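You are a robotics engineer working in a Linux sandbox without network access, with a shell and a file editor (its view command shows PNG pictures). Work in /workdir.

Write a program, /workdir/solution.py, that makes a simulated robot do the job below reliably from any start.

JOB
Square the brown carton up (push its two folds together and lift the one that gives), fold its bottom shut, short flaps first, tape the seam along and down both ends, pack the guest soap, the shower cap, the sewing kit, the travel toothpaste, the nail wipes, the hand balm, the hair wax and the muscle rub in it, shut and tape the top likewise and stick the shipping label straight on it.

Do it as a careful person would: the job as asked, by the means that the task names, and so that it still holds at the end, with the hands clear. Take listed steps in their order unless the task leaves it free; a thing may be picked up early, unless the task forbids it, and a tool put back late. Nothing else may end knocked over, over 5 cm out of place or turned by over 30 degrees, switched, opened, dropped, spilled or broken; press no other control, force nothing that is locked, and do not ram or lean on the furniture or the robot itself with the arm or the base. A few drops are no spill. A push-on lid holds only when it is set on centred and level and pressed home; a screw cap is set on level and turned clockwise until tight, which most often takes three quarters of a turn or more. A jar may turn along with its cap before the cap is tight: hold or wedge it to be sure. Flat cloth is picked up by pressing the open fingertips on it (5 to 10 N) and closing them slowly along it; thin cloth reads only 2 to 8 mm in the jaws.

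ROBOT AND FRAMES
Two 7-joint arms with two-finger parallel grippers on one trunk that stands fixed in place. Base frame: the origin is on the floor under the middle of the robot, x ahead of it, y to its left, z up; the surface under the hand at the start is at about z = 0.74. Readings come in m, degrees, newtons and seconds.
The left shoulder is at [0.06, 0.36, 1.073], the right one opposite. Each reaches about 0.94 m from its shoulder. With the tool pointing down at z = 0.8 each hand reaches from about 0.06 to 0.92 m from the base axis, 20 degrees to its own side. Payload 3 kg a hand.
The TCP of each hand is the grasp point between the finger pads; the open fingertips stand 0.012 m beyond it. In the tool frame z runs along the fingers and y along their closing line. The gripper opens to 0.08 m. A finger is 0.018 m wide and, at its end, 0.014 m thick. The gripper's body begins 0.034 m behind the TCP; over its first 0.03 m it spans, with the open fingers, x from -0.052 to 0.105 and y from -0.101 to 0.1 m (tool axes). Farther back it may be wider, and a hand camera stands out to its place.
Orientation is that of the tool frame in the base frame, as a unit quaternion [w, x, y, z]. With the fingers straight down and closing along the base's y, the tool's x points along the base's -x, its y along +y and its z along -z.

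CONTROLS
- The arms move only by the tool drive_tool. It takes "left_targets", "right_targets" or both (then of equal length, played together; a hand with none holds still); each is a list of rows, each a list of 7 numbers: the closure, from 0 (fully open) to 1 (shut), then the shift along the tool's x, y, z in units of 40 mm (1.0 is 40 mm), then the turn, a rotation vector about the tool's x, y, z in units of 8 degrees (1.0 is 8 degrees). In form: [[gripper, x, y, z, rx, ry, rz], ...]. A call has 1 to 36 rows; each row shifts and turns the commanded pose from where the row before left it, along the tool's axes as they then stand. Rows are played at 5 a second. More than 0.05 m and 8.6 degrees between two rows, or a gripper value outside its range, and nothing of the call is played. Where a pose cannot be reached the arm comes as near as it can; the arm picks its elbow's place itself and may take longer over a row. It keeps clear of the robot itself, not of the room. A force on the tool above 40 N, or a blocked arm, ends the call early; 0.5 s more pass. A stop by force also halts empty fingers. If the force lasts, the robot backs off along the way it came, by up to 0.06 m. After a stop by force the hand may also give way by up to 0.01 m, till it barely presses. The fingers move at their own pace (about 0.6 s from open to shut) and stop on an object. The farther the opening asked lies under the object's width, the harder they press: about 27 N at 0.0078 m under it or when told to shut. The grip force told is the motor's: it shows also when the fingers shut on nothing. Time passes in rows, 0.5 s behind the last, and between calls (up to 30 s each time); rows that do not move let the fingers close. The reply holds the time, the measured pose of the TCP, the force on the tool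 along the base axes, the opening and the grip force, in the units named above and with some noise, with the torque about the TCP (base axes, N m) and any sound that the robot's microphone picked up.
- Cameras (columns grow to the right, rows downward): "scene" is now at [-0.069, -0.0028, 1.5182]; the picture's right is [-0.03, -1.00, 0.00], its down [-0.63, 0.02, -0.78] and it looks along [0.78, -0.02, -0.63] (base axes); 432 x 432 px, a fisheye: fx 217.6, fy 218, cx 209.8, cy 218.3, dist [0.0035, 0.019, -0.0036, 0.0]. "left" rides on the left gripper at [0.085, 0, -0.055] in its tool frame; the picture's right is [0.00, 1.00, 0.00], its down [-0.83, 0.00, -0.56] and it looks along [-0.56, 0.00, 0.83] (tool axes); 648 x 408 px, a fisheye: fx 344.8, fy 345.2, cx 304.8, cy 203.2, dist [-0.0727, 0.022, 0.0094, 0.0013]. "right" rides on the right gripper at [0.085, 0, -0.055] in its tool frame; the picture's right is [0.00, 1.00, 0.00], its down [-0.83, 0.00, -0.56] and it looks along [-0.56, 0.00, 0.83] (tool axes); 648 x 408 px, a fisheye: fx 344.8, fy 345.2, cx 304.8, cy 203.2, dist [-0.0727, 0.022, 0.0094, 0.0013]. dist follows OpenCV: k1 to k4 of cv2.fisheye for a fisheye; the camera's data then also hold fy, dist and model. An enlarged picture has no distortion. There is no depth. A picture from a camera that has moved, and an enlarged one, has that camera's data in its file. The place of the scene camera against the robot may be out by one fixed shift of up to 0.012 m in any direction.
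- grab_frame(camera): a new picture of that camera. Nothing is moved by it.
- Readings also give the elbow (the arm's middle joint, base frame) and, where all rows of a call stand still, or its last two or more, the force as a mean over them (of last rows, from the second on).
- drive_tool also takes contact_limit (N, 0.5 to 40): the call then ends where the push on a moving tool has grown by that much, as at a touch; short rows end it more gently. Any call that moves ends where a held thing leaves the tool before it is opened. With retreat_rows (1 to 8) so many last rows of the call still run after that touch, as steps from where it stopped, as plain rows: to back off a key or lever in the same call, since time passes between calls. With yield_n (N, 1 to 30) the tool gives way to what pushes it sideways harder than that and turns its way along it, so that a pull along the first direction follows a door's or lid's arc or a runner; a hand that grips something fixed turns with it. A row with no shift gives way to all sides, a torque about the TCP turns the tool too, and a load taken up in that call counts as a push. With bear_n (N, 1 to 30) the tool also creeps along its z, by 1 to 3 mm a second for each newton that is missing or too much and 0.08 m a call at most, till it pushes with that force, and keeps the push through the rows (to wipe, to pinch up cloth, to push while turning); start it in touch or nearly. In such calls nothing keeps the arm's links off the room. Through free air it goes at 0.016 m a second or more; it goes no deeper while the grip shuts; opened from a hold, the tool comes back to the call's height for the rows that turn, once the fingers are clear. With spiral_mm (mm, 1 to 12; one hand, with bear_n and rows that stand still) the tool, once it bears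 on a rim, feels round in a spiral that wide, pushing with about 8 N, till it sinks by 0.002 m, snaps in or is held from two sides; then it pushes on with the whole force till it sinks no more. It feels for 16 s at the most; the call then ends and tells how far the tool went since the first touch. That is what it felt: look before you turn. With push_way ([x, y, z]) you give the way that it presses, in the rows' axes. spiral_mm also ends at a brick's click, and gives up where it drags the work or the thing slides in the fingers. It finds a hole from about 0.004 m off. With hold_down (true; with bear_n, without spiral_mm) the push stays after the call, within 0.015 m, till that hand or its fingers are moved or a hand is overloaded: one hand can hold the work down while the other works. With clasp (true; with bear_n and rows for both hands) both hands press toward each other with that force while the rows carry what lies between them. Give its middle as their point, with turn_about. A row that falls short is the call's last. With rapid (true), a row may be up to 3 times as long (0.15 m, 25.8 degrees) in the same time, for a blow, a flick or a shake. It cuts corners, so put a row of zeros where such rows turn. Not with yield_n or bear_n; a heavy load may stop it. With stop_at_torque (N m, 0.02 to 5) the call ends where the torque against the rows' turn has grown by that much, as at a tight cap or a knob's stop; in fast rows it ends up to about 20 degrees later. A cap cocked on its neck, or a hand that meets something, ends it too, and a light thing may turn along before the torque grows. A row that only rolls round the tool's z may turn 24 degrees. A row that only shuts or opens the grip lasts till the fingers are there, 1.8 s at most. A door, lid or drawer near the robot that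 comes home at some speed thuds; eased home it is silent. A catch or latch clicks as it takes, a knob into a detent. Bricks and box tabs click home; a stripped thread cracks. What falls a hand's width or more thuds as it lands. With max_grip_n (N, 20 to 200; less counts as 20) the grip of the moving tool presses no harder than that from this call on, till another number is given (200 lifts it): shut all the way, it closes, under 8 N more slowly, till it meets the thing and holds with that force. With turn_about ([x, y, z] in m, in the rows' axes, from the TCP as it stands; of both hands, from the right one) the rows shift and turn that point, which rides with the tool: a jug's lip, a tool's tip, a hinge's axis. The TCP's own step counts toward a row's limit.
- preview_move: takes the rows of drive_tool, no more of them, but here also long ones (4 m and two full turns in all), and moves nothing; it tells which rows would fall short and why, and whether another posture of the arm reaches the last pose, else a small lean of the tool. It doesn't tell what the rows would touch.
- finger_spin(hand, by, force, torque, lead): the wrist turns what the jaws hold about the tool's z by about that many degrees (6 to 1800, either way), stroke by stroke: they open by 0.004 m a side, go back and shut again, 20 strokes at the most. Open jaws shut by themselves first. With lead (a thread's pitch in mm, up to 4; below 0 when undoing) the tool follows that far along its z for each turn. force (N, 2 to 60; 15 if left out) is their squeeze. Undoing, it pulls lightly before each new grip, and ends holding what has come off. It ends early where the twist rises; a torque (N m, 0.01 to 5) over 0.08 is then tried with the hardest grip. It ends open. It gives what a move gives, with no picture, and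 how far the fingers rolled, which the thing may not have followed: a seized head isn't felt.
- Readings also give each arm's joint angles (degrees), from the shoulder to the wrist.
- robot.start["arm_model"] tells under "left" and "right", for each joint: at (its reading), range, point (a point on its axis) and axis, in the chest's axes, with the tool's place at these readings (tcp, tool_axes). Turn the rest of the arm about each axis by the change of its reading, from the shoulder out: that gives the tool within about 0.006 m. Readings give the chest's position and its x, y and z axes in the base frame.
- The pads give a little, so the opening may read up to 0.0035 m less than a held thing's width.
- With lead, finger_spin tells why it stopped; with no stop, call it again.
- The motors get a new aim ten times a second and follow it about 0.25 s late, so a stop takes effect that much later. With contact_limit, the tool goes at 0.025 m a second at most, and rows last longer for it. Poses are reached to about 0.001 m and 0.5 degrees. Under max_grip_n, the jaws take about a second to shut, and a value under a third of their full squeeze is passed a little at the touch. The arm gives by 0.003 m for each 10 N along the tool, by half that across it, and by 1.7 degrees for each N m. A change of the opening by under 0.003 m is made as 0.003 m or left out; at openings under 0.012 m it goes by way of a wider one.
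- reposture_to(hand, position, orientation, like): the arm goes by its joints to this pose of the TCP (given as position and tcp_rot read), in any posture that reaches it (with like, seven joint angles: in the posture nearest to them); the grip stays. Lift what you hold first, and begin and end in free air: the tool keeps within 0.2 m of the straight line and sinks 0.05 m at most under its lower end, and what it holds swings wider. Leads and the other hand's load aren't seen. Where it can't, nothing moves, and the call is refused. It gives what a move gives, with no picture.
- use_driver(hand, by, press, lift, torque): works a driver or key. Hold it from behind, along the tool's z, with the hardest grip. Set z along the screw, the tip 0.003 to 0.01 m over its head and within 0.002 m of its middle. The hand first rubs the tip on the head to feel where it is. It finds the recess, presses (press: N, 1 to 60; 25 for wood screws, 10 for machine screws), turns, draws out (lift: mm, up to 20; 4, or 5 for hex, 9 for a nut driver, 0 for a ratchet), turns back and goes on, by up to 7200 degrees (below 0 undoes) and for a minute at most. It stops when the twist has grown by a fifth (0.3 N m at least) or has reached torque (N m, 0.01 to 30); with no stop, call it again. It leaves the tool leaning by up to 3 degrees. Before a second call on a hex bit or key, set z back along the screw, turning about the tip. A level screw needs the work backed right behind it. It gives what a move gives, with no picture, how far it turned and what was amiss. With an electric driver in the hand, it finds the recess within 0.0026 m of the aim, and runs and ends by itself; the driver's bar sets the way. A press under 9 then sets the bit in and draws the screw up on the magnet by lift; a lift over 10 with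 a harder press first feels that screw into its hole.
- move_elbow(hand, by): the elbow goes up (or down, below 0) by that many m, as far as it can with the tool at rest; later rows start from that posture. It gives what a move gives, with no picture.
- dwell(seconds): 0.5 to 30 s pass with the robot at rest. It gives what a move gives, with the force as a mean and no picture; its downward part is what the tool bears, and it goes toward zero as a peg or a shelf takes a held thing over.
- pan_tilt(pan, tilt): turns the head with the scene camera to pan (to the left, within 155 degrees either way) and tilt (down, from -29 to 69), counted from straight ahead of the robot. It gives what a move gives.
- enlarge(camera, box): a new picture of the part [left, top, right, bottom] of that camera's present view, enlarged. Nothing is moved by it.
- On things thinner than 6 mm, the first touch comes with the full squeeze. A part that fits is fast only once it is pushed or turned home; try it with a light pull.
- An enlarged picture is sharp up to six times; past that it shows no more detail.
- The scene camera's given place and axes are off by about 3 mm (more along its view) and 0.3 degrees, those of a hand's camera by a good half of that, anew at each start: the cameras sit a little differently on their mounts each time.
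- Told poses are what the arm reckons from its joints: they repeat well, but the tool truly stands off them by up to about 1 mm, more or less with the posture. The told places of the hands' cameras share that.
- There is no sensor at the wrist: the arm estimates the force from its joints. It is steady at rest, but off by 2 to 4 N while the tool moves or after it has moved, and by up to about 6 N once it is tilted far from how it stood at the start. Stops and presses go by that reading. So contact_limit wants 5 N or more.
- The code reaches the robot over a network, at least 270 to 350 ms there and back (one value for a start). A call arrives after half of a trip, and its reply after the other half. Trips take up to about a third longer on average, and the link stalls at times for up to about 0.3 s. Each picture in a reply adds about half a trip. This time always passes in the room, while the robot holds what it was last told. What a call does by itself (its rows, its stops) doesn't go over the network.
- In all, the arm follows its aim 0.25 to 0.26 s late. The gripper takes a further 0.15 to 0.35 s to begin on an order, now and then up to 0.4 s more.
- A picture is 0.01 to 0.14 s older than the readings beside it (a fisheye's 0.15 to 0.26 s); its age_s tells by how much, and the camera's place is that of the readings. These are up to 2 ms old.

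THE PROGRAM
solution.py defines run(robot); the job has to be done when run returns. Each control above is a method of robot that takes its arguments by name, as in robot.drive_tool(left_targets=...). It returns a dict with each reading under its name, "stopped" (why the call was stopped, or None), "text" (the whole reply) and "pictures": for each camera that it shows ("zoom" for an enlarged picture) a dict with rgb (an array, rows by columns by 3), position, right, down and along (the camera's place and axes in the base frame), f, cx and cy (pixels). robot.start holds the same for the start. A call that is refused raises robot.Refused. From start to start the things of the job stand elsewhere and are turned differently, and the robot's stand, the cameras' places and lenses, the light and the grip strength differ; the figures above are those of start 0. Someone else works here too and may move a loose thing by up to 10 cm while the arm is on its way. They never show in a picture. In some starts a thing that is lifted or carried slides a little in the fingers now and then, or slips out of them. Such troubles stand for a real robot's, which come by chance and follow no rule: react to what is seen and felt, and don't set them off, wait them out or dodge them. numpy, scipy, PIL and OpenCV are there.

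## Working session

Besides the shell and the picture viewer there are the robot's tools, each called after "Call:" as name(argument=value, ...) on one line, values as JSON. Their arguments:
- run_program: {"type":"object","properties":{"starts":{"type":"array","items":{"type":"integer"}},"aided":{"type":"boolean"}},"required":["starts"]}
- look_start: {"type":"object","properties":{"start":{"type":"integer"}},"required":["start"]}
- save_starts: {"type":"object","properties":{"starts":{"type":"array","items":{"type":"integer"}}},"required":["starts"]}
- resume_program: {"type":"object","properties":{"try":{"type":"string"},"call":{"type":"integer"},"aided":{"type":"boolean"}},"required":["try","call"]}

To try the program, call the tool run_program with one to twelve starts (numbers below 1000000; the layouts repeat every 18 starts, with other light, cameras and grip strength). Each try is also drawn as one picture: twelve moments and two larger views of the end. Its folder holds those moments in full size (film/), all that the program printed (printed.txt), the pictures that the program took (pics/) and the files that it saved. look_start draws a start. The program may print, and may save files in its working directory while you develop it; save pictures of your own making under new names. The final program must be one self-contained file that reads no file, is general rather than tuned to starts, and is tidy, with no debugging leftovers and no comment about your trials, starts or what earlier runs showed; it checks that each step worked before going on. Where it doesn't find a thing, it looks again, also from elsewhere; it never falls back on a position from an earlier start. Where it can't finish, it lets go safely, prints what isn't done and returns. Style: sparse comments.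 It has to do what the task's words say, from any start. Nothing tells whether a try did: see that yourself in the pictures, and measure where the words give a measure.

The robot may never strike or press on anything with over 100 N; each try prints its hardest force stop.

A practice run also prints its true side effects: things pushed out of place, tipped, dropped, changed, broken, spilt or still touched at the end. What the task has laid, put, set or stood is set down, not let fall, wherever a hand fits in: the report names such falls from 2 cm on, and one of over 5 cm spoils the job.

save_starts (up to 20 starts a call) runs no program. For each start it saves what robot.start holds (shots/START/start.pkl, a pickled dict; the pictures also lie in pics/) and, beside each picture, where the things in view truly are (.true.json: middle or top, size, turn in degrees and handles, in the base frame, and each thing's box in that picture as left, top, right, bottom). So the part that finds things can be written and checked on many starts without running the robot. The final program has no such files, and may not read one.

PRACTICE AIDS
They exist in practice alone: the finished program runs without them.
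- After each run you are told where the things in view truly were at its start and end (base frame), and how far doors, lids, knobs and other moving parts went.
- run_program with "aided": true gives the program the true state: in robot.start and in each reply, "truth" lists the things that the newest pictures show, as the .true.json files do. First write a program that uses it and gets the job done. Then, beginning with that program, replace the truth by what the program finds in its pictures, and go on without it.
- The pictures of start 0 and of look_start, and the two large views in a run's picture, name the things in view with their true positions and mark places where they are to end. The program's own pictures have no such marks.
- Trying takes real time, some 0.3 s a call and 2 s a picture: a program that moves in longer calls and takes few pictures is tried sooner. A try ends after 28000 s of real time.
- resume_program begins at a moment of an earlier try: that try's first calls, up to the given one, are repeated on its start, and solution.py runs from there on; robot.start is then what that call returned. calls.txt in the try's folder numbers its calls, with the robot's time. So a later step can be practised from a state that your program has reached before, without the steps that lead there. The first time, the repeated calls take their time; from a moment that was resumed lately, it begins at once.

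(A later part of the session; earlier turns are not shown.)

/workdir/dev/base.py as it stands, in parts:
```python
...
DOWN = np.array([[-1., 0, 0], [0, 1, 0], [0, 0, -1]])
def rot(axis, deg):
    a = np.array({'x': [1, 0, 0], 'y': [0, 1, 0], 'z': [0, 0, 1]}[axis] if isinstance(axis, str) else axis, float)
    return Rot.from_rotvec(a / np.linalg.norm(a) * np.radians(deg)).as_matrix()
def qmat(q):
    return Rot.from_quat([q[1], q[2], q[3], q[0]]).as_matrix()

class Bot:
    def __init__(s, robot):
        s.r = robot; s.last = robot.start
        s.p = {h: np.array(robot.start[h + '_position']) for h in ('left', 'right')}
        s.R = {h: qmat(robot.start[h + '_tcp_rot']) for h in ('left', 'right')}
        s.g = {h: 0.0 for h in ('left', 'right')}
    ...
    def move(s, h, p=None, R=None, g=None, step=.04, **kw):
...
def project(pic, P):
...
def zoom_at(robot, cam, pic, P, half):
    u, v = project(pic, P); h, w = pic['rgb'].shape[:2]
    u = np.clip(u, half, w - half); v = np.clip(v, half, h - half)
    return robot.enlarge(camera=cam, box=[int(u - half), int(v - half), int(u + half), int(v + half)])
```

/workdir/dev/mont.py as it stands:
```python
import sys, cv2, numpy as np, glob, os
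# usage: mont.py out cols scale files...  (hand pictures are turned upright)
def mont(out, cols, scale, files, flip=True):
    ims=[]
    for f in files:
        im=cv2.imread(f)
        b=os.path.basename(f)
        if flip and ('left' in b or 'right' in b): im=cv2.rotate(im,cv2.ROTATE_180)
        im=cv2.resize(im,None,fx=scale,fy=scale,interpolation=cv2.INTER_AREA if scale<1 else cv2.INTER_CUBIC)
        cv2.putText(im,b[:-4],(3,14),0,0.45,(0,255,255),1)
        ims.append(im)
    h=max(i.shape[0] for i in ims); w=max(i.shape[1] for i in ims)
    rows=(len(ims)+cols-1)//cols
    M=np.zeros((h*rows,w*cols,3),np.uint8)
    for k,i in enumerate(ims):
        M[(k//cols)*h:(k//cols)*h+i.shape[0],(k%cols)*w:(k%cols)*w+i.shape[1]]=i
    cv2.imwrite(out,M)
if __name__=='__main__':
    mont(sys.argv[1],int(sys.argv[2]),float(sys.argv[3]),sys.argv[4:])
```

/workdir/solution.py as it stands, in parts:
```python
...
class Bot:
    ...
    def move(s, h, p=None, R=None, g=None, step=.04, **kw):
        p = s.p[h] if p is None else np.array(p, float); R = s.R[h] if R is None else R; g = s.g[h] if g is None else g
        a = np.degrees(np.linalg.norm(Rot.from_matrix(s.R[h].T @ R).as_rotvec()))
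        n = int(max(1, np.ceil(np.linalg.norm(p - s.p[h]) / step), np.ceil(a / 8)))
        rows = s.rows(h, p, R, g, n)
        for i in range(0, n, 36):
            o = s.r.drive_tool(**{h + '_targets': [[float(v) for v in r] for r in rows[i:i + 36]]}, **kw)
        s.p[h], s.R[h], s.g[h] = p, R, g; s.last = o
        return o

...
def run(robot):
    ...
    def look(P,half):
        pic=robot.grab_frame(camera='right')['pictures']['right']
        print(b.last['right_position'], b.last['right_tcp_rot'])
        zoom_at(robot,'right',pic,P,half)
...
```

Call:
run_program(starts=[16], aided=true)

```text
start 16: the program ran to its end; ended at 21 s after 15 calls; force stops 0; side effects: none; picture: runs/004_start16/film.png
truly, at the start (base frame, m): guest soap middle [0.645, 0.223, 0.753], turned 150.0 degrees; brown carton inside top [0.699, 0.029, 0.818], turned -102.0 degrees; shower cap middle [0.775, 0.304, 0.752], turned -80.0 degrees; sewing kit middle [0.918, 0.145, 0.751], turned 151.0 degrees; travel toothpaste middle [0.931, 0.242, 0.753], turned -27.0 degrees; nail wipes middle [0.762, 0.397, 0.755], turned -150.0 degrees; hand balm middle [0.746, 0.201, 0.758], turned 65.0 degrees; hair wax middle [0.557, 0.266, 0.758], turned 78.0 degrees; muscle rub middle [0.641, 0.392, 0.758], turned -45.0 degrees; shipping label middle [0.698, -0.535, 0.815], turned -98.0 degrees; brown carton right bottom flap middle [0.62, -0.143, 0.744], turned to -0.0 degrees (shut 90.0, open 0.0); brown carton back bottom flap middle [0.624, -0.108, 0.751], turned to 0.0 degrees (shut 90.0, open 0.0); brown carton back wall middle [0.711, -0.127, 0.751], turned to 178.0 degrees (shut 90.0, open 0.0); brown carton back top flap middle [0.797, -0.146, 0.751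], turned to 0.0 degrees (shut 90.0, open 0.0); red tape gun middle [0.709, -0.387, 0.769], turned 1.0 degrees; brown carton left bottom flap middle [0.667, 0.072, 0.748], turned to 0.0 degrees (shut 90.0, open 0.0)
truly, at the end (base frame, m): guest soap middle [0.645, 0.223, 0.753], turned 150.0 degrees; brown carton inside top [0.699, 0.029, 0.818], turned -102.0 degrees; shower cap middle [0.775, 0.304, 0.752], turned -80.0 degrees; sewing kit middle [0.918, 0.145, 0.751], turned 151.0 degrees; travel toothpaste middle [0.931, 0.242, 0.753], turned -27.0 degrees; nail wipes middle [0.762, 0.397, 0.755], turned -150.0 degrees; hand balm middle [0.746, 0.201, 0.758], turned 65.0 degrees; hair wax middle [0.557, 0.266, 0.758], turned 78.0 degrees; muscle rub middle [0.641, 0.392, 0.758], turned -45.0 degrees; shipping label middle [0.698, -0.535, 0.815], turned -98.0 degrees; red tape gun middle [0.709, -0.387, 0.769], turned 1.0 degrees; label feeder middle [0.723, -0.539, 0.777], turned -98.0 degrees; brown carton right top flap middle [0.786, -0.18, 0.744], turned to -0.0 degrees (shut 90.0, open 0.0); brown carton left bottom flap middle [0.667, 0.072, 0.748], turned to 0.0 degrees (shut 90.0, open 0.0); brown carton right wall middle [0.703, -0.162, 0.744], turned to 2.0 degrees (shut 90.0, open 0.0); brown carton back top flap middle [0.797, -0.146, 0.751], turned to 0.0 degrees (shut 90.0, open 0.0)
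truly, parts that move: brown carton right bottom flap turns from 90 (shut) to 0 (open) degrees: -0 at the start, -0 to -0 on the way, -0 at the end; brown carton back bottom flap turns from 90 (shut) to 0 (open) degrees: 0 at the start, 0 to 0 on the way, 0 at the end; brown carton back wall turns from 90 (shut) to 0 (open) degrees: 178 at the start, 178 to 178 on the way, 178 at the end; brown carton back top flap turns from 90 (shut) to 0 (open) degrees: 0 at the start, 0 to 0 on the way, 0 at the end; brown carton left bottom flap turns from 90 (shut) to 0 (open) degrees: 0 at the start, 0 to 0 on the way, 0 at the end; brown carton front bottom flap turns from 90 (shut) to 0 (open) degrees: 0 at the start, 0 to 0 on the way, 0 at the end; brown carton left wall turns from 90 (shut) to 0 (open) degrees: 2 at the start, 2 to 2 on the way, 2 at the end; brown carton right top flap turns from 90 (shut) to 0 (open) degrees: -0 at the start, -0 to -0 on the way, -0 at the end
[0.8944, -0.4357, 0.9192] [0.079, 0.0, 0.997, 0.002]
[0.8346, -0.3765, 0.8892] [0.057, 0.705, 0.704, -0.067]
[0.7656, -0.4057, 0.9705] [0.082, 0.0, 0.997, 0.0]
[0.7655, -0.4067, 1.0005] [-0.005, 0.003, 1.0, -0.001]
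```

```bash
cd /workdir; d=$(ls -d runs/* | tail -1); cat $d/printed.txt; python3 dev/mont.py /tmp/a.png 2 1 $d/pics/*zoom.png
```

```text
[0.8944, -0.4357, 0.9192] [0.079, 0.0, 0.997, 0.002]
[0.8346, -0.3765, 0.8892] [0.057, 0.705, 0.704, -0.067]
[0.7656, -0.4057, 0.9705] [0.082, 0.0, 0.997, 0.0]
[0.7655, -0.4067, 1.0005] [-0.005, 0.003, 1.0, -0.001]
```

View /tmp/a.png

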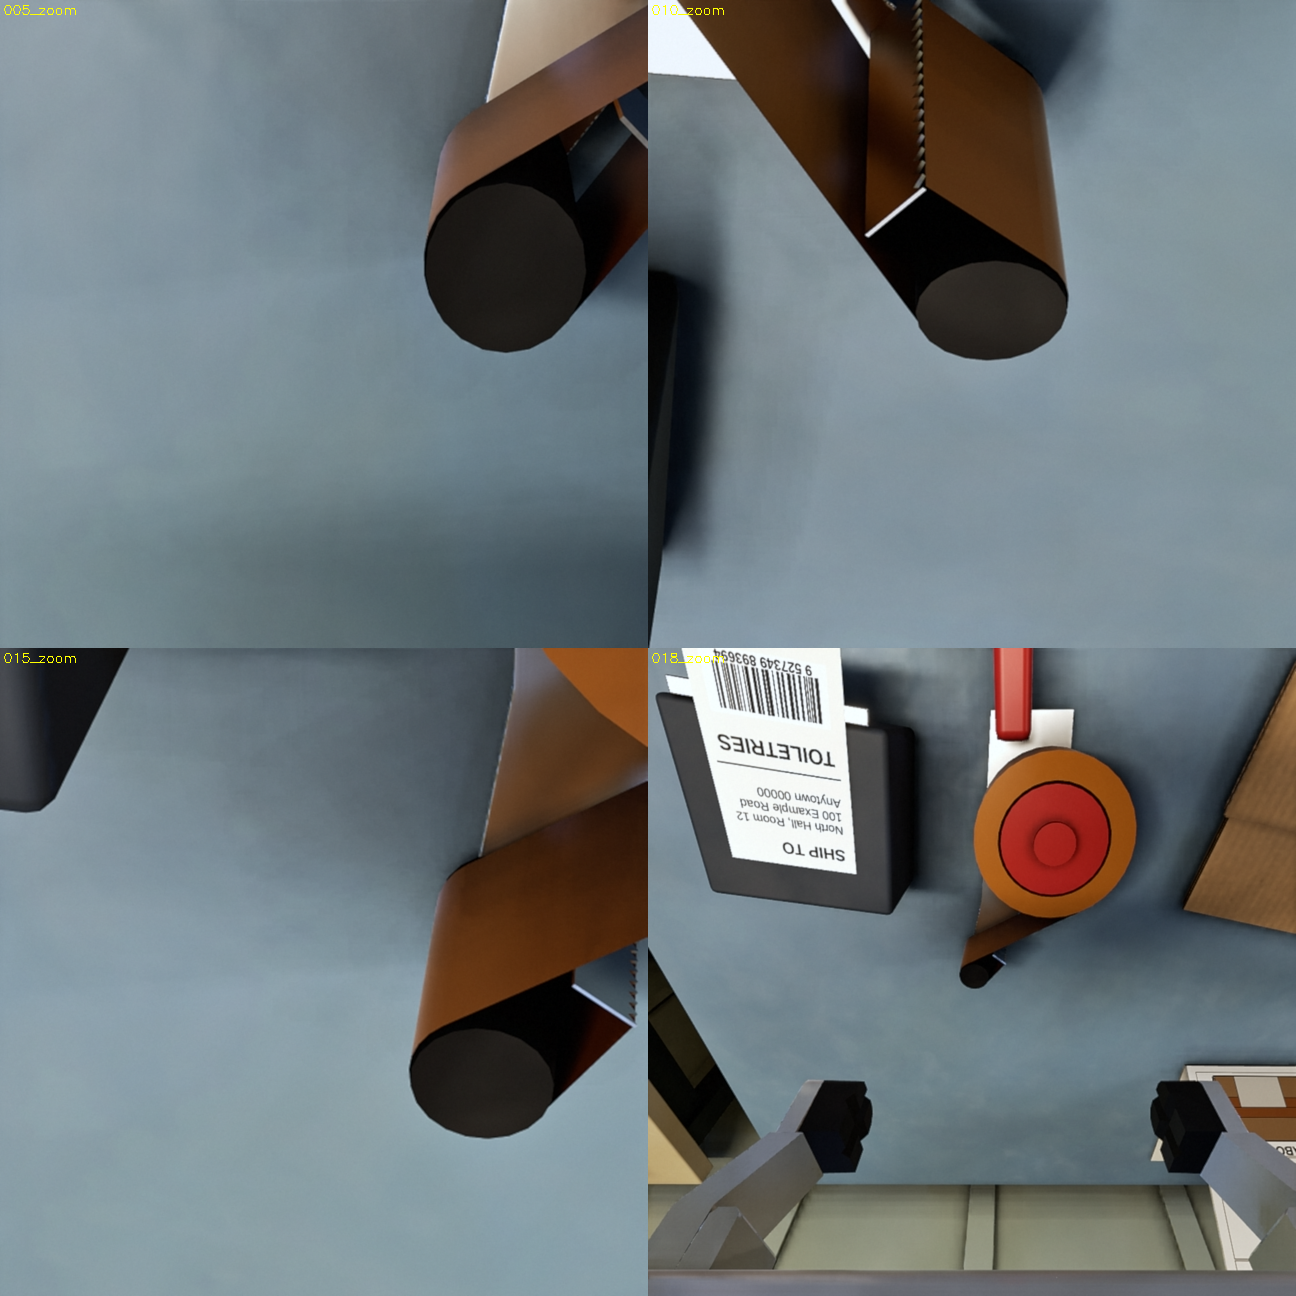

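```bash
cd /workdir && cat dev/base.py > solution.py; cat >> solution.py <<'E'
import time
def run(robot):
    b = Bot(robot)
    t0=time.time()
    b.move('right',[0.55,-0.40,1.1]); print(time.time()-t0,b.last['t'])
    P=np.array([0.40,0.05,1.10])
    cam=robot.start['pictures']['scene']
    d=P-cam['position']; el=np.degrees(np.arctan2(-d[2],d[0]))
    for k,(yaw,g) in enumerate([(0,0),(0,1),(90,0),(-90,1)]):
        o=b.move('left',P,rot('y',-0)@rot('z',yaw)@DOWN,g); o=b.move('left',step=.01,p=P+[0,0,1e-4]); o=robot.dwell(seconds=1); print(time.time()-t0,o['t'])
        o=zoom_at(robot,'scene',cam,P+[0,0,0.06],60); print(time.time()-t0,o['t'])
        pickle.dump({a:o[a] for a in ('left_position','left_tcp_rot','left_width','pictures')},open(f'h{k}.pkl','wb'))
    P=np.array([0.55,0.12,1.05])
    b.move('left',P,DOWN,0)
    b.move('right',[0.55,-0.20,1.05],rot('z',90)@rot('y',-56)@DOWN)
    for k,(yaw,g) in enumerate([(0,0),(-90,0),(-90,1),(90,0.5)]):
        o=b.move('left',P,rot('z',yaw)@DOWN,g); o=robot.dwell(seconds=1); print(time.time()-t0,o['t'])
        pic=robot.grab_frame(camera='right')['pictures']['right']
        o=zoom_at(robot,'right',pic,P+[0,0,0.07],125); print(time.time()-t0,o['t'])
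        pickle.dump({a:o[a] for a in ('left_position','left_tcp_rot','left_width','pictures')},open(f'h{k+4}.pkl','wb'))
E
cat > dev/handview.py <<'E'
import sys; sys.path.insert(0,'/workdir/dev')
from base import *
d=sys.argv[1]; ims=[]
for k in (4,5,6,7):
    o=pickle.load(open(f'{d}/h{k}.pkl','rb')); pic=o['pictures']['zoom']; p=np.array(o['left_position']); R=qmat(o['left_tcp_rot'])
    ax=0 if abs(R[:,0]@pic['along'])<0.5 else 1
    u=np.arange(-0.14,0.14,0.0005); v=np.arange(-0.22,0.03,0.0005)
    U,V=np.meshgrid(u,v); P=p+U[...,None]*R[:,ax]+V[...,None]*R[:,2]
    uv=project(pic,P).astype(np.float32)
    im=cv2.remap(pic['rgb'][...,::-1],uv[...,0],uv[...,1],cv2.INTER_LINEAR).copy()
    for a in range(-14,15,2):
        x=int((a/100+.14)/.0005); ov=im.copy(); cv2.line(ov,(x,0),(x,600),(0,255,0),1); im=cv2.addWeighted(ov,.35,im,.65,0); cv2.putText(im,str(a),(x,495),0,.35,(0,0,255))
    for a in range(-22,3,2):
        y=int((a/100+.22)/.0005); ov=im.copy(); cv2.line(ov,(0,y),(600,y),(0,255,0),1); im=cv2.addWeighted(ov,.35,im,.65,0); cv2.putText(im,str(a),(0,y),0,.35,(0,0,255))
    cv2.putText(im,'xy'[ax]+' w=%.3f d=%.3f'%(o['left_width'],np.linalg.norm(p-pic['position'])),(40,15),0,.5,(0,0,255)); ims.append(im)
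cv2.imwrite('/tmp/a.png',np.vstack([np.hstack(ims[:2]),np.hstack(ims[2:])]))
E
```

```text
(no output)
```

Call:
run_program(starts=[0])

```text
start 0: the program crashed; ended at 8 s after 5 calls; force stops 0; side effects: none; picture: runs/005_start0/film.png
truly, at the start (base frame, m): brown carton middle [0.705, -0.065, 0.742], turned -90.0 degrees; guest soap middle [0.743, 0.089, 0.753], turned -78.0 degrees; brown carton inside top [0.66, -0.065, 0.818], turned -90.0 degrees; shower cap middle [0.892, 0.056, 0.752], turned -82.0 degrees; sewing kit middle [0.665, 0.206, 0.751], turned -174.0 degrees; travel toothpaste middle [0.646, 0.279, 0.753], turned -151.0 degrees; nail wipes middle [0.892, 0.207, 0.755], turned -92.0 degrees; hand balm middle [0.542, 0.24, 0.758], turned 175.0 degrees; hair wax middle [0.739, 0.333, 0.758], turned 73.0 degrees; muscle rub middle [0.878, -0.027, 0.758], turned 172.0 degrees; shipping label middle [0.795, -0.555, 0.815], turned -90.0 degrees; brown carton back bottom flap middle [0.616, -0.215, 0.751], turned to 0.0 degrees (shut 90.0, open 0.0); brown carton back wall middle [0.705, -0.215, 0.751], turned to 178.0 degrees (shut 90.0, open 0.0); brown carton front bottom flap middle [0.616, -0.065, 0.742], turned to 0.0 degrees (shut 90.0, open 0.0); brown carton left bottom flap middle [0.62, -0.03, 0.748], turned to 0.0 degrees (shut 90.0, open 0.0); brown carton back top flap middle [0.794, -0.215, 0.751], turned to 0.0 degrees (shut 90.0, open 0.0)
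truly, at the end (base frame, m): brown carton middle [0.705, -0.065, 0.742], turned -90.0 degrees; guest soap middle [0.743, 0.089, 0.753], turned -78.0 degrees; brown carton inside top [0.66, -0.065, 0.818], turned -90.0 degrees; shower cap middle [0.892, 0.056, 0.752], turned -82.0 degrees; sewing kit middle [0.665, 0.206, 0.751], turned -174.0 degrees; travel toothpaste middle [0.646, 0.279, 0.753], turned -151.0 degrees; nail wipes middle [0.892, 0.207, 0.755], turned -92.0 degrees; hand balm middle [0.542, 0.24, 0.758], turned 175.0 degrees; hair wax middle [0.739, 0.333, 0.758], turned 73.0 degrees; muscle rub middle [0.878, -0.027, 0.758], turned 172.0 degrees; shipping label middle [0.795, -0.555, 0.815], turned -90.0 degrees; red tape gun middle [0.719, -0.421, 0.769], turned 2.0 degrees; brown carton right bottom flap middle [0.62, -0.25, 0.744], turned to -0.0 degrees (shut 90.0, open 0.0); brown carton back bottom flap middle [0.616, -0.215, 0.751], turned to 0.0 degrees (shut 90.0, open 0.0); brown carton left bottom flap middle [0.62, -0.03, 0.748], turned to 0.0 degrees (shut 90.0, open 0.0); brown carton back wall middle [0.705, -0.215, 0.751], turned to 178.0 degrees (shut 90.0, open 0.0)
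truly, parts that move: brown carton back bottom flap turns from 90 (shut) to 0 (open) degrees: 0 at the start, 0 to 0 on the way, 0 at the end; brown carton back wall turns from 90 (shut) to 0 (open) degrees: 178 at the start, 178 to 178 on the way, 178 at the end; brown carton front bottom flap turns from 90 (shut) to 0 (open) degrees: 0 at the start, 0 to 0 on the way, 0 at the end; brown carton left bottom flap turns from 90 (shut) to 0 (open) degrees: 0 at the start, 0 to 0 on the way, 0 at the end; brown carton back top flap turns from 90 (shut) to 0 (open) degrees: 0 at the start, 0 to 0 on the way, 0 at the end; brown carton right bottom flap turns from 90 (shut) to 0 (open) degrees: -0 at the start, -0 to -0 on the way, -0 at the end
2.9113407135009766 2.6
10.155901670455933 7.5
Traceback (most recent call last):
  File "solution.py", line 72, in run
    o=zoom_at(robot,'scene',cam,P+[0,0,0.06],60); print(time.time()-t0,o['t'])
                                                                       ~^^^^^
KeyError: 't'
```

```bash
cd /workdir; d=$(ls -d runs/* | tail -1); ls $d; python3 dev/handview.py $d
```

```text
calls.txt
film
film.png
pics
printed.txt
solution.pyTraceback (most recent call last):
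  File "/workdir/dev/handview.py", line 5, in <module>
    o=pickle.load(open(f'{d}/h{k}.pkl','rb')); pic=o['pictures']['zoom']; p=np.array(o['left_position']); R=qmat(o['left_tcp_rot'])
                  ~~~~^^^^^^^^^^^^^^^^^^^^^^
FileNotFoundError: [Errno 2] No such file or directory: 'runs/005_start0/h4.pkl'
```

View /tmp/a.png

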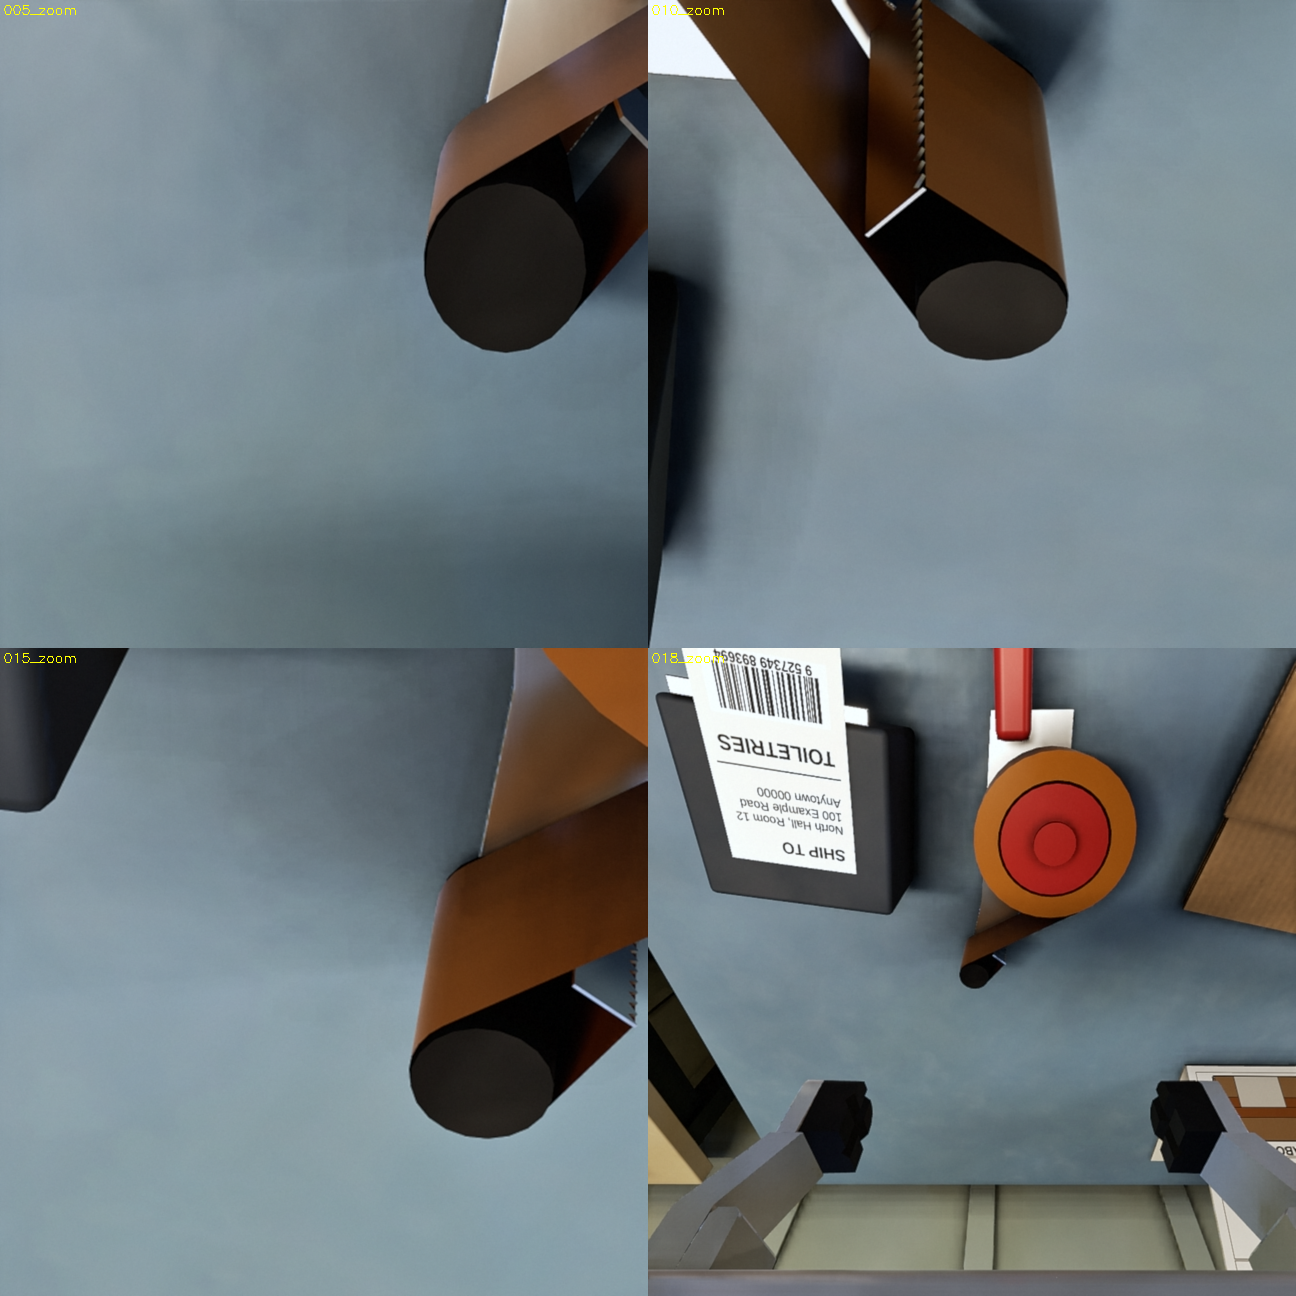

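```bash
cd /workdir && rm -f /tmp/a.png && cat dev/base.py > solution.py; cat >> solution.py <<'E'
import time
def run(robot):
    b = Bot(robot)
    t0=time.time()
    b.move('right',[0.55,-0.30,1.1]); print(time.time()-t0,b.last['t'])
    P=np.array([0.55,0.17,1.05])
    b.move('left',P,DOWN,0)
    b.move('right',[0.55,-0.22,1.03],rot('z',90)@rot('y',-56)@DOWN)
    for k,(yaw,g) in enumerate([(0,0),(-90,0),(-90,1),(90,0.5)]):
        o=b.move('left',P,rot('z',yaw)@DOWN,g); o=robot.dwell(seconds=1); print(time.time()-t0,o['t'])
        f=robot.grab_frame(camera='right'); pic=f['pictures']['right']
        z=zoom_at(robot,'right',pic,P+[0,0,0.09],125); print(time.time()-t0,f.keys(),z.keys())
        pickle.dump({'pictures':z['pictures'],**{a:o[a] for a in ('left_position','left_tcp_rot','left_width')}},open(f'h{k+4}.pkl','wb'))
E
```

```text
(no output)
```

Call:
run_program(starts=[0], aided=true)

```text
start 0: the program ran to its end; ended at 29 s after 19 calls; force stops 0; side effects: none; picture: runs/006_start0/film.png
truly, at the start (base frame, m): brown carton middle [0.705, -0.065, 0.742], turned -90.0 degrees; guest soap middle [0.743, 0.089, 0.753], turned -78.0 degrees; brown carton inside top [0.66, -0.065, 0.818], turned -90.0 degrees; shower cap middle [0.892, 0.056, 0.752], turned -82.0 degrees; sewing kit middle [0.665, 0.206, 0.751], turned -174.0 degrees; travel toothpaste middle [0.646, 0.279, 0.753], turned -151.0 degrees; nail wipes middle [0.892, 0.207, 0.755], turned -92.0 degrees; hand balm middle [0.542, 0.24, 0.758], turned 175.0 degrees; hair wax middle [0.739, 0.333, 0.758], turned 73.0 degrees; muscle rub middle [0.878, -0.027, 0.758], turned 172.0 degrees; shipping label middle [0.795, -0.555, 0.815], turned -90.0 degrees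; brown carton back bottom flap middle [0.616, -0.215, 0.751], turned to 0.0 degrees (shut 90.0, open 0.0); brown carton back wall middle [0.705, -0.215, 0.751], turned to 178.0 degrees (shut 90.0, open 0.0); brown carton front bottom flap middle [0.616, -0.065, 0.742], turned to 0.0 degrees (shut 90.0, open 0.0); brown carton left bottom flap middle [0.62, -0.03, 0.748], turned to 0.0 degrees (shut 90.0, open 0.0); brown carton back top flap middle [0.794, -0.215, 0.751], turned to 0.0 degrees (shut 90.0, open 0.0)
truly, at the end (base frame, m): brown carton middle [0.705, -0.065, 0.742], turned -90.0 degrees; guest soap middle [0.743, 0.089, 0.753], turned -78.0 degrees; brown carton inside top [0.66, -0.065, 0.818], turned -90.0 degrees; shower cap middle [0.892, 0.056, 0.752], turned -82.0 degrees; sewing kit middle [0.665, 0.206, 0.751], turned -174.0 degrees; travel toothpaste middle [0.646, 0.279, 0.753], turned -151.0 degrees; nail wipes middle [0.892, 0.207, 0.755], turned -92.0 degrees; hand balm middle [0.542, 0.24, 0.758], turned 175.0 degrees; hair wax middle [0.739, 0.333, 0.758], turned 73.0 degrees; muscle rub middle [0.878, -0.027, 0.758], turned 172.0 degrees; shipping label middle [0.795, -0.555, 0.815], turned -90.0 degrees; brown carton back bottom flap middle [0.616, -0.215, 0.751], turned to 0.0 degrees (shut 90.0, open 0.0); brown carton back wall middle [0.705, -0.215, 0.751], turned to 178.0 degrees (shut 90.0, open 0.0); brown carton front bottom flap middle [0.616, -0.065, 0.742], turned to 0.0 degrees (shut 90.0, open 0.0); brown carton left bottom flap middle [0.62, -0.03, 0.748], turned to 0.0 degrees (shut 90.0, open 0.0); brown carton back top flap middle [0.794, -0.215, 0.751], turned to 0.0 degrees (shut 90.0, open 0.0)
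truly, parts that move: brown carton back bottom flap turns from 90 (shut) to 0 (open) degrees: 0 at the start, 0 to 0 on the way, 0 at the end; brown carton back wall turns from 90 (shut) to 0 (open) degrees: 178 at the start, 178 to 178 on the way, 178 at the end; brown carton front bottom flap turns from 90 (shut) to 0 (open) degrees: 0 at the start, 0 to 0 on the way, 0 at the end; brown carton left bottom flap turns from 90 (shut) to 0 (open) degrees: 0 at the start, 0 to 0 on the way, 0 at the end; brown carton back top flap turns from 90 (shut) to 0 (open) degrees: 0 at the start, 0 to 0 on the way, 0 at the end; brown carton left wall turns from 90 (shut) to 0 (open) degrees: 2 at the start, 2 to 2 on the way, 2 at the end
1.34629225730896 1.3
9.481098413467407 8.8
15.099489450454712 dict_keys(['stopped', 'text', 'taken', 'truth', 'pictures']) dict_keys(['stopped', 'text', '2.07 times; it has an f, cx and cy of its own', 'truth', 'pictures'])
21.07246208190918 14.9
25.051344633102417 dict_keys(['stopped', 'text', 'taken', 'truth', 'pictures']) dict_keys(['stopped', 'text', '2.07 times; it has an f, cx and cy of its own', 'truth', 'pictures'])
28.199498414993286 19.4
32.661096811294556 dict_keys(['stopped', 'text', 'taken', 'truth', 'pictures']) dict_keys(['stopped', 'text', '2.07 times; it has an f, cx and cy of its own', 'truth', 'pictures'])
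41.50444459915161 27.7
45.30264616012573 dict_keys(['stopped', 'text', 'taken', 'truth', 'pictures']) dict_keys(['stopped', 'text', '2.07 times; it has an f, cx and cy of its own', 'truth', 'pictures'])
```

```bash
cd /workdir; d=$(ls -d runs/* | tail -1); ls $d; python3 dev/handview.py $d
```

```text
calls.txt
film
film.png
h4.pkl
h5.pkl
h6.pkl
h7.pkl
pics
printed.txt
solution.py
```

View /tmp/a.png

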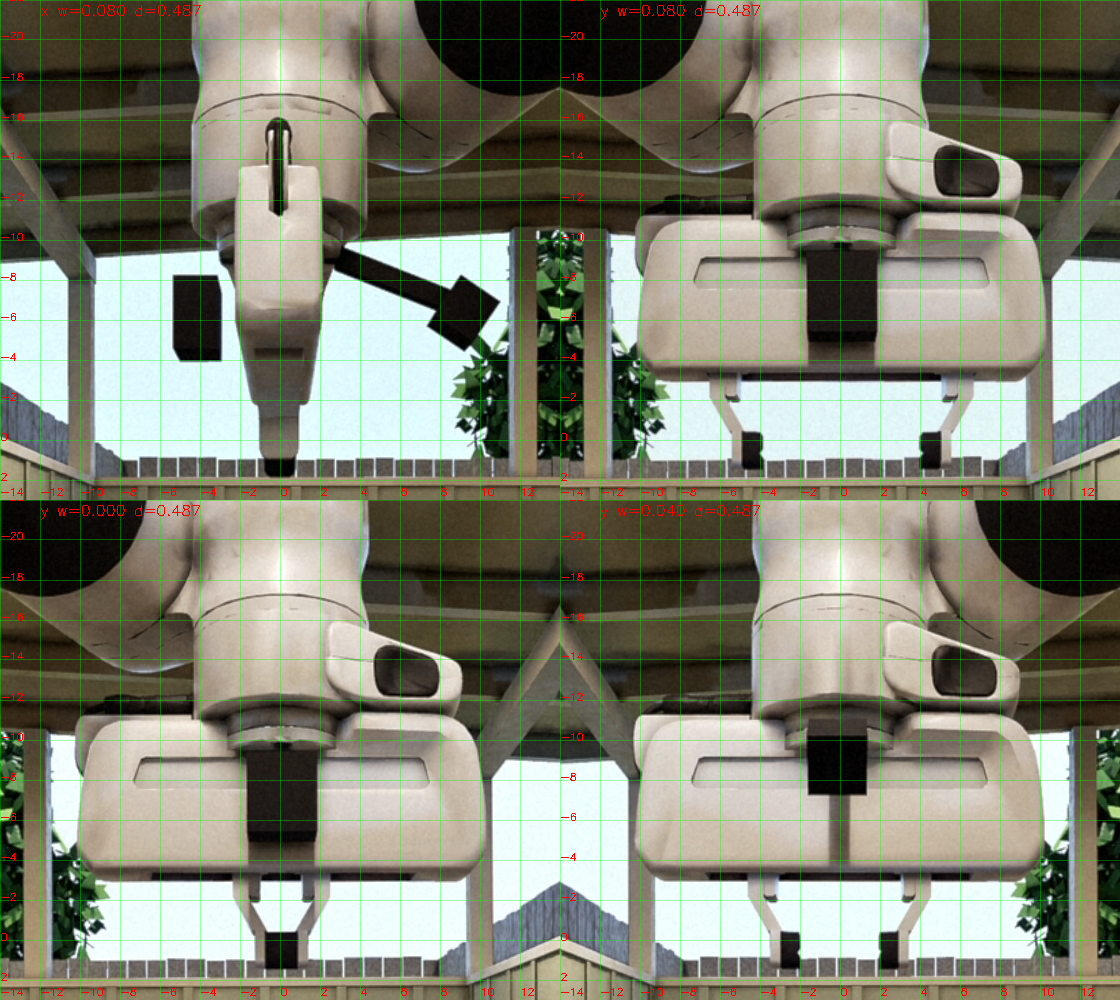

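```bash
cd /workdir
cat > dev/core.py <<'E'
import numpy as np
import cv2
from scipy.spatial.transform import Rotation

HANDS = ('left', 'right')
UP = np.array([0., 0., 1.])
DOWN = np.diag([-1., 1., -1., 1.])
TIP = 0.012


def unit(v):
    v = np.asarray(v, float)
    return v / np.linalg.norm(v, axis=-1, keepdims=True)


def shift(x, y=None, z=None):
    T = np.eye(4)
    T[:3, 3] = x if y is None else (x, y, z)
    return T


def turn(axis, degrees):
    if isinstance(axis, str):
        axis = np.eye(3)['xyz'.index(axis)]
    T = np.eye(4)
    T[:3, :3] = Rotation.from_rotvec(unit(axis) * np.radians(degrees)).as_matrix()
    return T


def apply(T, points):
    return np.asarray(points, float) @ T[:3, :3].T + T[:3, 3]


def inverse(T):
    out = np.eye(4)
    out[:3, :3] = T[:3, :3].T
    out[:3, 3] = -T[:3, :3].T @ T[:3, 3]
    return out


def rotvec(T):
    return Rotation.from_matrix(T[:3, :3]).as_rotvec()


def apart(A, B):
    D = inverse(A) @ B
    return np.linalg.norm(D[:3, 3]), np.degrees(np.linalg.norm(rotvec(D)))


def blend(A, B, s):
    T = np.eye(4)
    T[:3, :3] = A[:3, :3] @ Rotation.from_rotvec(rotvec(inverse(A) @ B) * s).as_matrix()
    T[:3, 3] = A[:3, 3] + (B[:3, 3] - A[:3, 3]) * s
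    return T


def tool(point, heading=0., lean=0., roll=0.):
    """Tool pose: fingers down, then leaning so that they point toward `heading`; the camera is on the
    side that faces away from the heading, or wherever `roll` about the fingers puts it."""
    return shift(point) @ turn('z', heading) @ turn('y', -lean) @ DOWN @ turn('z', roll)


def project(pic, points):
    d = np.asarray(points, float) - pic['position']
    x, y, z = d @ pic['right'], d @ pic['down'], d @ pic['along']
    if pic.get('model') == 'fisheye':
        r = np.hypot(x, y) + 1e-12
        t, k = np.arctan2(r, z), pic['dist']
        s = t * (1 + k[0] * t ** 2 + k[1] * t ** 4 + k[2] * t ** 6 + k[3] * t ** 8) / r
    else:
        s = 1 / np.maximum(z, 1e-6)
    return np.stack([pic['cx'] + pic['f'] * x * s, pic['cy'] + pic.get('fy', pic['f']) * y * s], -1)


def rays(pic, uv):
    uv = np.asarray(uv, float)
    x, y = (uv[..., 0] - pic['cx']) / pic['f'], (uv[..., 1] - pic['cy']) / pic.get('fy', pic['f'])
    z = np.ones_like(x)
    if pic.get('model') == 'fisheye':
        r, k = np.hypot(x, y) + 1e-12, pic['dist']
        t = r.copy()
        for _ in range(6):
            t = t - (t * (1 + k[0] * t ** 2 + k[1] * t ** 4 + k[2] * t ** 6 + k[3] * t ** 8) - r) / (
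                1 + 3 * k[0] * t ** 2 + 5 * k[1] * t ** 4 + 7 * k[2] * t ** 6 + 9 * k[3] * t ** 8)
        x, y, z = x / r * np.sin(t), y / r * np.sin(t), np.cos(t)
    return unit(x[..., None] * pic['right'] + y[..., None] * pic['down'] + z[..., None] * pic['along'])


def on_plane(pic, uv, z):
    d = rays(pic, uv)
    return pic['position'] + d * ((z - pic['position'][2]) / d[..., 2])[..., None]


class Arms:
    def __init__(self, robot):
        self.robot = robot
        self.now = robot.start
        self.aim = {h: self.pose(h) for h in HANDS}
        self.opening = {h: self.now[h + '_width'] for h in HANDS}

    def pose(self, hand):
        w, x, y, z = self.now[hand + '_tcp_rot']
        T = shift(self.now[hand + '_position'])
        T[:3, :3] = Rotation.from_quat([x, y, z, w]).as_matrix()
        return T

    def force(self, hand):
        return np.array(self.now[hand + '_force'])

    def width(self, hand):
        return self.now[hand + '_width']

    def go(self, left=None, right=None, speed=0.2, spin=40., rest=0, open_left=None, open_right=None, **options):
        """Drives the hands through their poses (one, or a list), in step with each other."""
        paths = {h: (p if isinstance(p, list) else [p]) for h, p in zip(HANDS, (left, right)) if p is not None}
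        for h, w in zip(HANDS, (open_left, open_right)):
            if w is not None:
                self.opening[h] = w
                paths.setdefault(h, [self.aim[h]])
        legs = max(len(p) for p in paths.values())
        paths = {h: [self.aim[h]] + p + [p[-1]] * (legs - len(p)) for h, p in paths.items()}
        cost = [max(max(d / speed, a / spin) * 5 for d, a in (apart(p[i], p[i + 1]) for p in paths.values())) + 1e-9
                for i in range(legs)]
        marks = np.concatenate([[0], np.cumsum([c if c < 2 else np.ceil(c) for c in cost])])
        steps = np.interp(np.linspace(0, marks[-1], int(np.ceil(marks[-1])) + 1)[1:], marks, np.arange(legs + 1))
        steps = list(steps) + [legs] * rest
        for first in range(0, len(steps), 36):
            rows = {}
            for h, p in paths.items():
                rows[h + '_targets'] = []
                for s in steps[first:first + 36]:
                    i = min(int(s), legs - 1)
                    T = blend(p[i], p[i + 1], s - i)
                    D = inverse(self.aim[h]) @ T
                    row = [np.clip(1 - self.opening[h] / 0.08, 0, 1), *(D[:3, 3] / 0.04), *(np.degrees(rotvec(D)) / 8)]
                    rows[h + '_targets'].append([round(float(v), 5) for v in row])
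                    self.aim[h] = T
            self.now = self.robot.drive_tool(**rows, **options)
            if self.now['stopped']:
                for h in paths:
                    self.aim[h] = self.pose(h)
                break
        return self.now['stopped']

    def look(self, camera):
        return self.robot.grab_frame(camera=camera)['pictures'][camera]

    def zoom(self, camera, pic, point, half):
        height, width = pic['rgb'].shape[:2]
        u, v = project(pic, point)
        u, v = int(np.clip(u, half, width - half)), int(np.clip(v, half, height - half))
        return self.robot.enlarge(camera=camera, box=[u - half, v - half, u + half, v + half])['pictures']['zoom']
E
cat > dev/dbg.py <<'E'


import pickle, time, os, sys
np.set_printoptions(precision=4, suppress=True, linewidth=200)
class Spy:
    """development wrapper: logs every call, keeps the truth"""
    def __init__(s, robot):
        s._r = robot; s.start = robot.start; s.Refused = robot.Refused; s.n = 0; s.truth = {}; s.log = open('log.txt', 'w'); s.t0 = time.time(); s.t = 0
        s._take(robot.start)
    def _take(s, o):
        t = o.get('truth')
        if t:
            s.fresh = {x['name']: x for x in (t['things'] if isinstance(t, dict) else t)}
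            s.truth.update(s.fresh)
    def __getattr__(s, name):
        f = getattr(s._r, name)
        def call(**kw):
            o = f(**kw); s.n += 1
            if o.get('pictures'):
                s._take(o)
                for c, p in o['pictures'].items():
                    os.makedirs('p', exist_ok=True)
                    pickle.dump(dict(p, truth=getattr(s, 'fresh', None)), open(f'p/{s.n:03d}_{c}.pkl', 'wb'))
            s.t = o.get('t', s.t)
            line = f"#{s.n} t={s.t} {name} " + ' '.join(f"{k}={len(v) if 'targets' in k else v}" for k, v in kw.items())
            if 'left_position' in o:
                for h in HANDS:
                    line += f"\n    {h[0]} p={o[h+'_position']} F={o[h+'_force']} M={o[h+'_ft_torque']} w={o[h+'_width']} g={o[h+'_gripper_force']} q={o[h+'_joint angles']}"
                known = ('t:', 'left_', 'right_', 'chest', 'head', 'left joints', 'right joints')
                extra = [l for l in o['text'].split('\n') if not l.startswith(known)]
                if extra or o['stopped']: line += f"\n    !! {o['stopped']} | " + ' | '.join(extra)
            s.log.write(line + '\n'); s.log.flush()
            return o
        return call
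    def say(s, *a):
        s.log.write('>> ' + ' '.join(str(x) for x in a) + '\n'); s.log.flush()
    def parts(s):
        s.say('parts', {k.replace('brown carton ', ''): v['now'] for k, v in s.fresh.items() if 'now' in v}, {k: (v.get('centre'), v.get('yaw'), v.get('tilt')) for k, v in s.fresh.items() if k in ('brown carton', 'red tape gun')})
def snap(a, P=(0.68, -0.03, 0.82), half=60):
    pic = dict(position=np.array([-0.069, -0.0028, 1.5182]), right=np.array([-0.029, -0.9996, 0]), down=np.array([-0.6294, 0.0183, -0.7769]), along=np.array([0.7766, -0.0225, -0.6296]), f=217.6, cx=209.8, cy=218.3, model='fisheye', dist=[0.0035, 0.019, -0.0036, 0], rgb=np.zeros((432, 432, 3)))
    z = a.zoom('scene', a.robot.start.get('pictures', {}).get('scene', pic), P, half); a.robot.parts(); return z
E
cat > dev/e1.py <<'E'
def run(robot):
    r = Spy(robot); a = Arms(r)
    C = shift(0.705, 0.035, 0.74)
    yl = 0.11; yr = -0.26
    L = lambda y, z: C @ tool([0, y, z], -90, 0)
    R = lambda y, z, lean=0: C @ tool([0, y, z], -90, lean)
    a.go(L(yl + .016, .08), R(yr - .016, .08), open_left=0.05, open_right=0.05)
    a.go(L(yl + .016, .025), R(yr - .016, .025))
    a.go(L(yl + .016, .005), contact_limit=6)
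    a.go(L(yl + .016, .009))
    a.go(L(yl + .016, .009), rest=3)
    a.go(right=R(yr - .016, .0135))
    r.dwell(seconds=1)
    a.go(L(yl + .016, .0135))
    snap(a)
    a.go(L(yl + .009, .0135), R(yr - .009, .0135), speed=.02, rest=3)
    a.look('right')
    a.go(right=R(yr - .008, .0135), speed=.02, rest=3)
    a.go(right=R(yr - .007, .0135), speed=.02, rest=3)
    def arc(t):
        t = np.radians(t)
        return R(-0.11 - 0.15 * np.cos(t) - .007, .0135 + 0.15 * (np.sin(t) - np.sin(np.radians(2))))
    for t0, t1 in ((2, 5), (5, 10), (10, 20), (20, 30), (30, 45)):
        a.go(right=[arc(t) for t in np.linspace(t0, t1, 4)[1:]], speed=.04, rest=3)
        snap(a)
    a.go(right=shift(0, -.06, 0) @ a.aim['right'], speed=.05)
    snap(a)
E
cat > dev/mk.sh <<'E'
#!/bin/bash
cd /workdir/dev; cat core.py dbg.py "$@" > ../solution.py; python3 -m py_compile ../solution.py
E
chmod +x dev/mk.sh; dev/mk.sh e1.py
cat > dev/show.py <<'E'
import sys, cv2, numpy as np, glob, os, pickle
# show.py run cols scale pattern-or-numbers...   -> /tmp/a.png
run=sys.argv[1]
d=sorted(glob.glob('/workdir/runs/*'))[-1] if run=='last' else glob.glob(f'/workdir/runs/{int(run):03d}_*')[0]
cols=int(sys.argv[2]); size=int(sys.argv[3])
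fs=[]
for pat in sys.argv[4:] or ['*']:
    if pat.isdigit(): fs+=sorted(glob.glob(f'{d}/p/{int(pat):03d}_*.pkl'))
    elif '-' in pat and pat.replace('-','').isdigit():
        lo,hi=map(int,pat.split('-')); fs+=[f for f in sorted(glob.glob(f'{d}/p/*.pkl')) if lo<=int(os.path.basename(f)[:3])<=hi]
    else: fs+=sorted(glob.glob(f'{d}/p/*{pat}*.pkl'))
if os.path.exists('/tmp/a.png'): os.remove('/tmp/a.png')
ims=[]
for f in fs:
    p=pickle.load(open(f,'rb')); im=p['rgb'][...,::-1].copy()
    if p['down'][2]>0.05: im=cv2.rotate(im,cv2.ROTATE_180)
    s=size/im.shape[1]
    im=cv2.resize(im,None,fx=s,fy=s,interpolation=cv2.INTER_AREA if s<1 else cv2.INTER_CUBIC)
    cv2.putText(im,os.path.basename(f)[:-4],(3,14),0,0.45,(0,255,255),1); ims.append(im)
rows=[]
for i in range(0,len(ims),cols):
    h=max(m.shape[0] for m in ims[i:i+cols]); R=np.zeros((h,size*cols,3),np.uint8)
    for k,m in enumerate(ims[i:i+cols]): R[:m.shape[0],k*size:k*size+m.shape[1]]=m[:,:size]
    rows.append(R)
cv2.imwrite('/tmp/a.png',np.vstack(rows)); print(d,len(ims))
E
cat > dev/log.sh <<'E'
#!/bin/bash
# log.sh run [nq]
if [ "$1" = last ]; then d=$(ls -d /workdir/runs/* | tail -1); else d=$(ls -d /workdir/runs/$(printf %03d $1)_*); fi
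if [ "$2" = q ]; then cat $d/log.txt; else sed -e 's/ q=.*//' $d/log.txt; fi
E
chmod +x dev/log.sh
```

```text
(no output)
```

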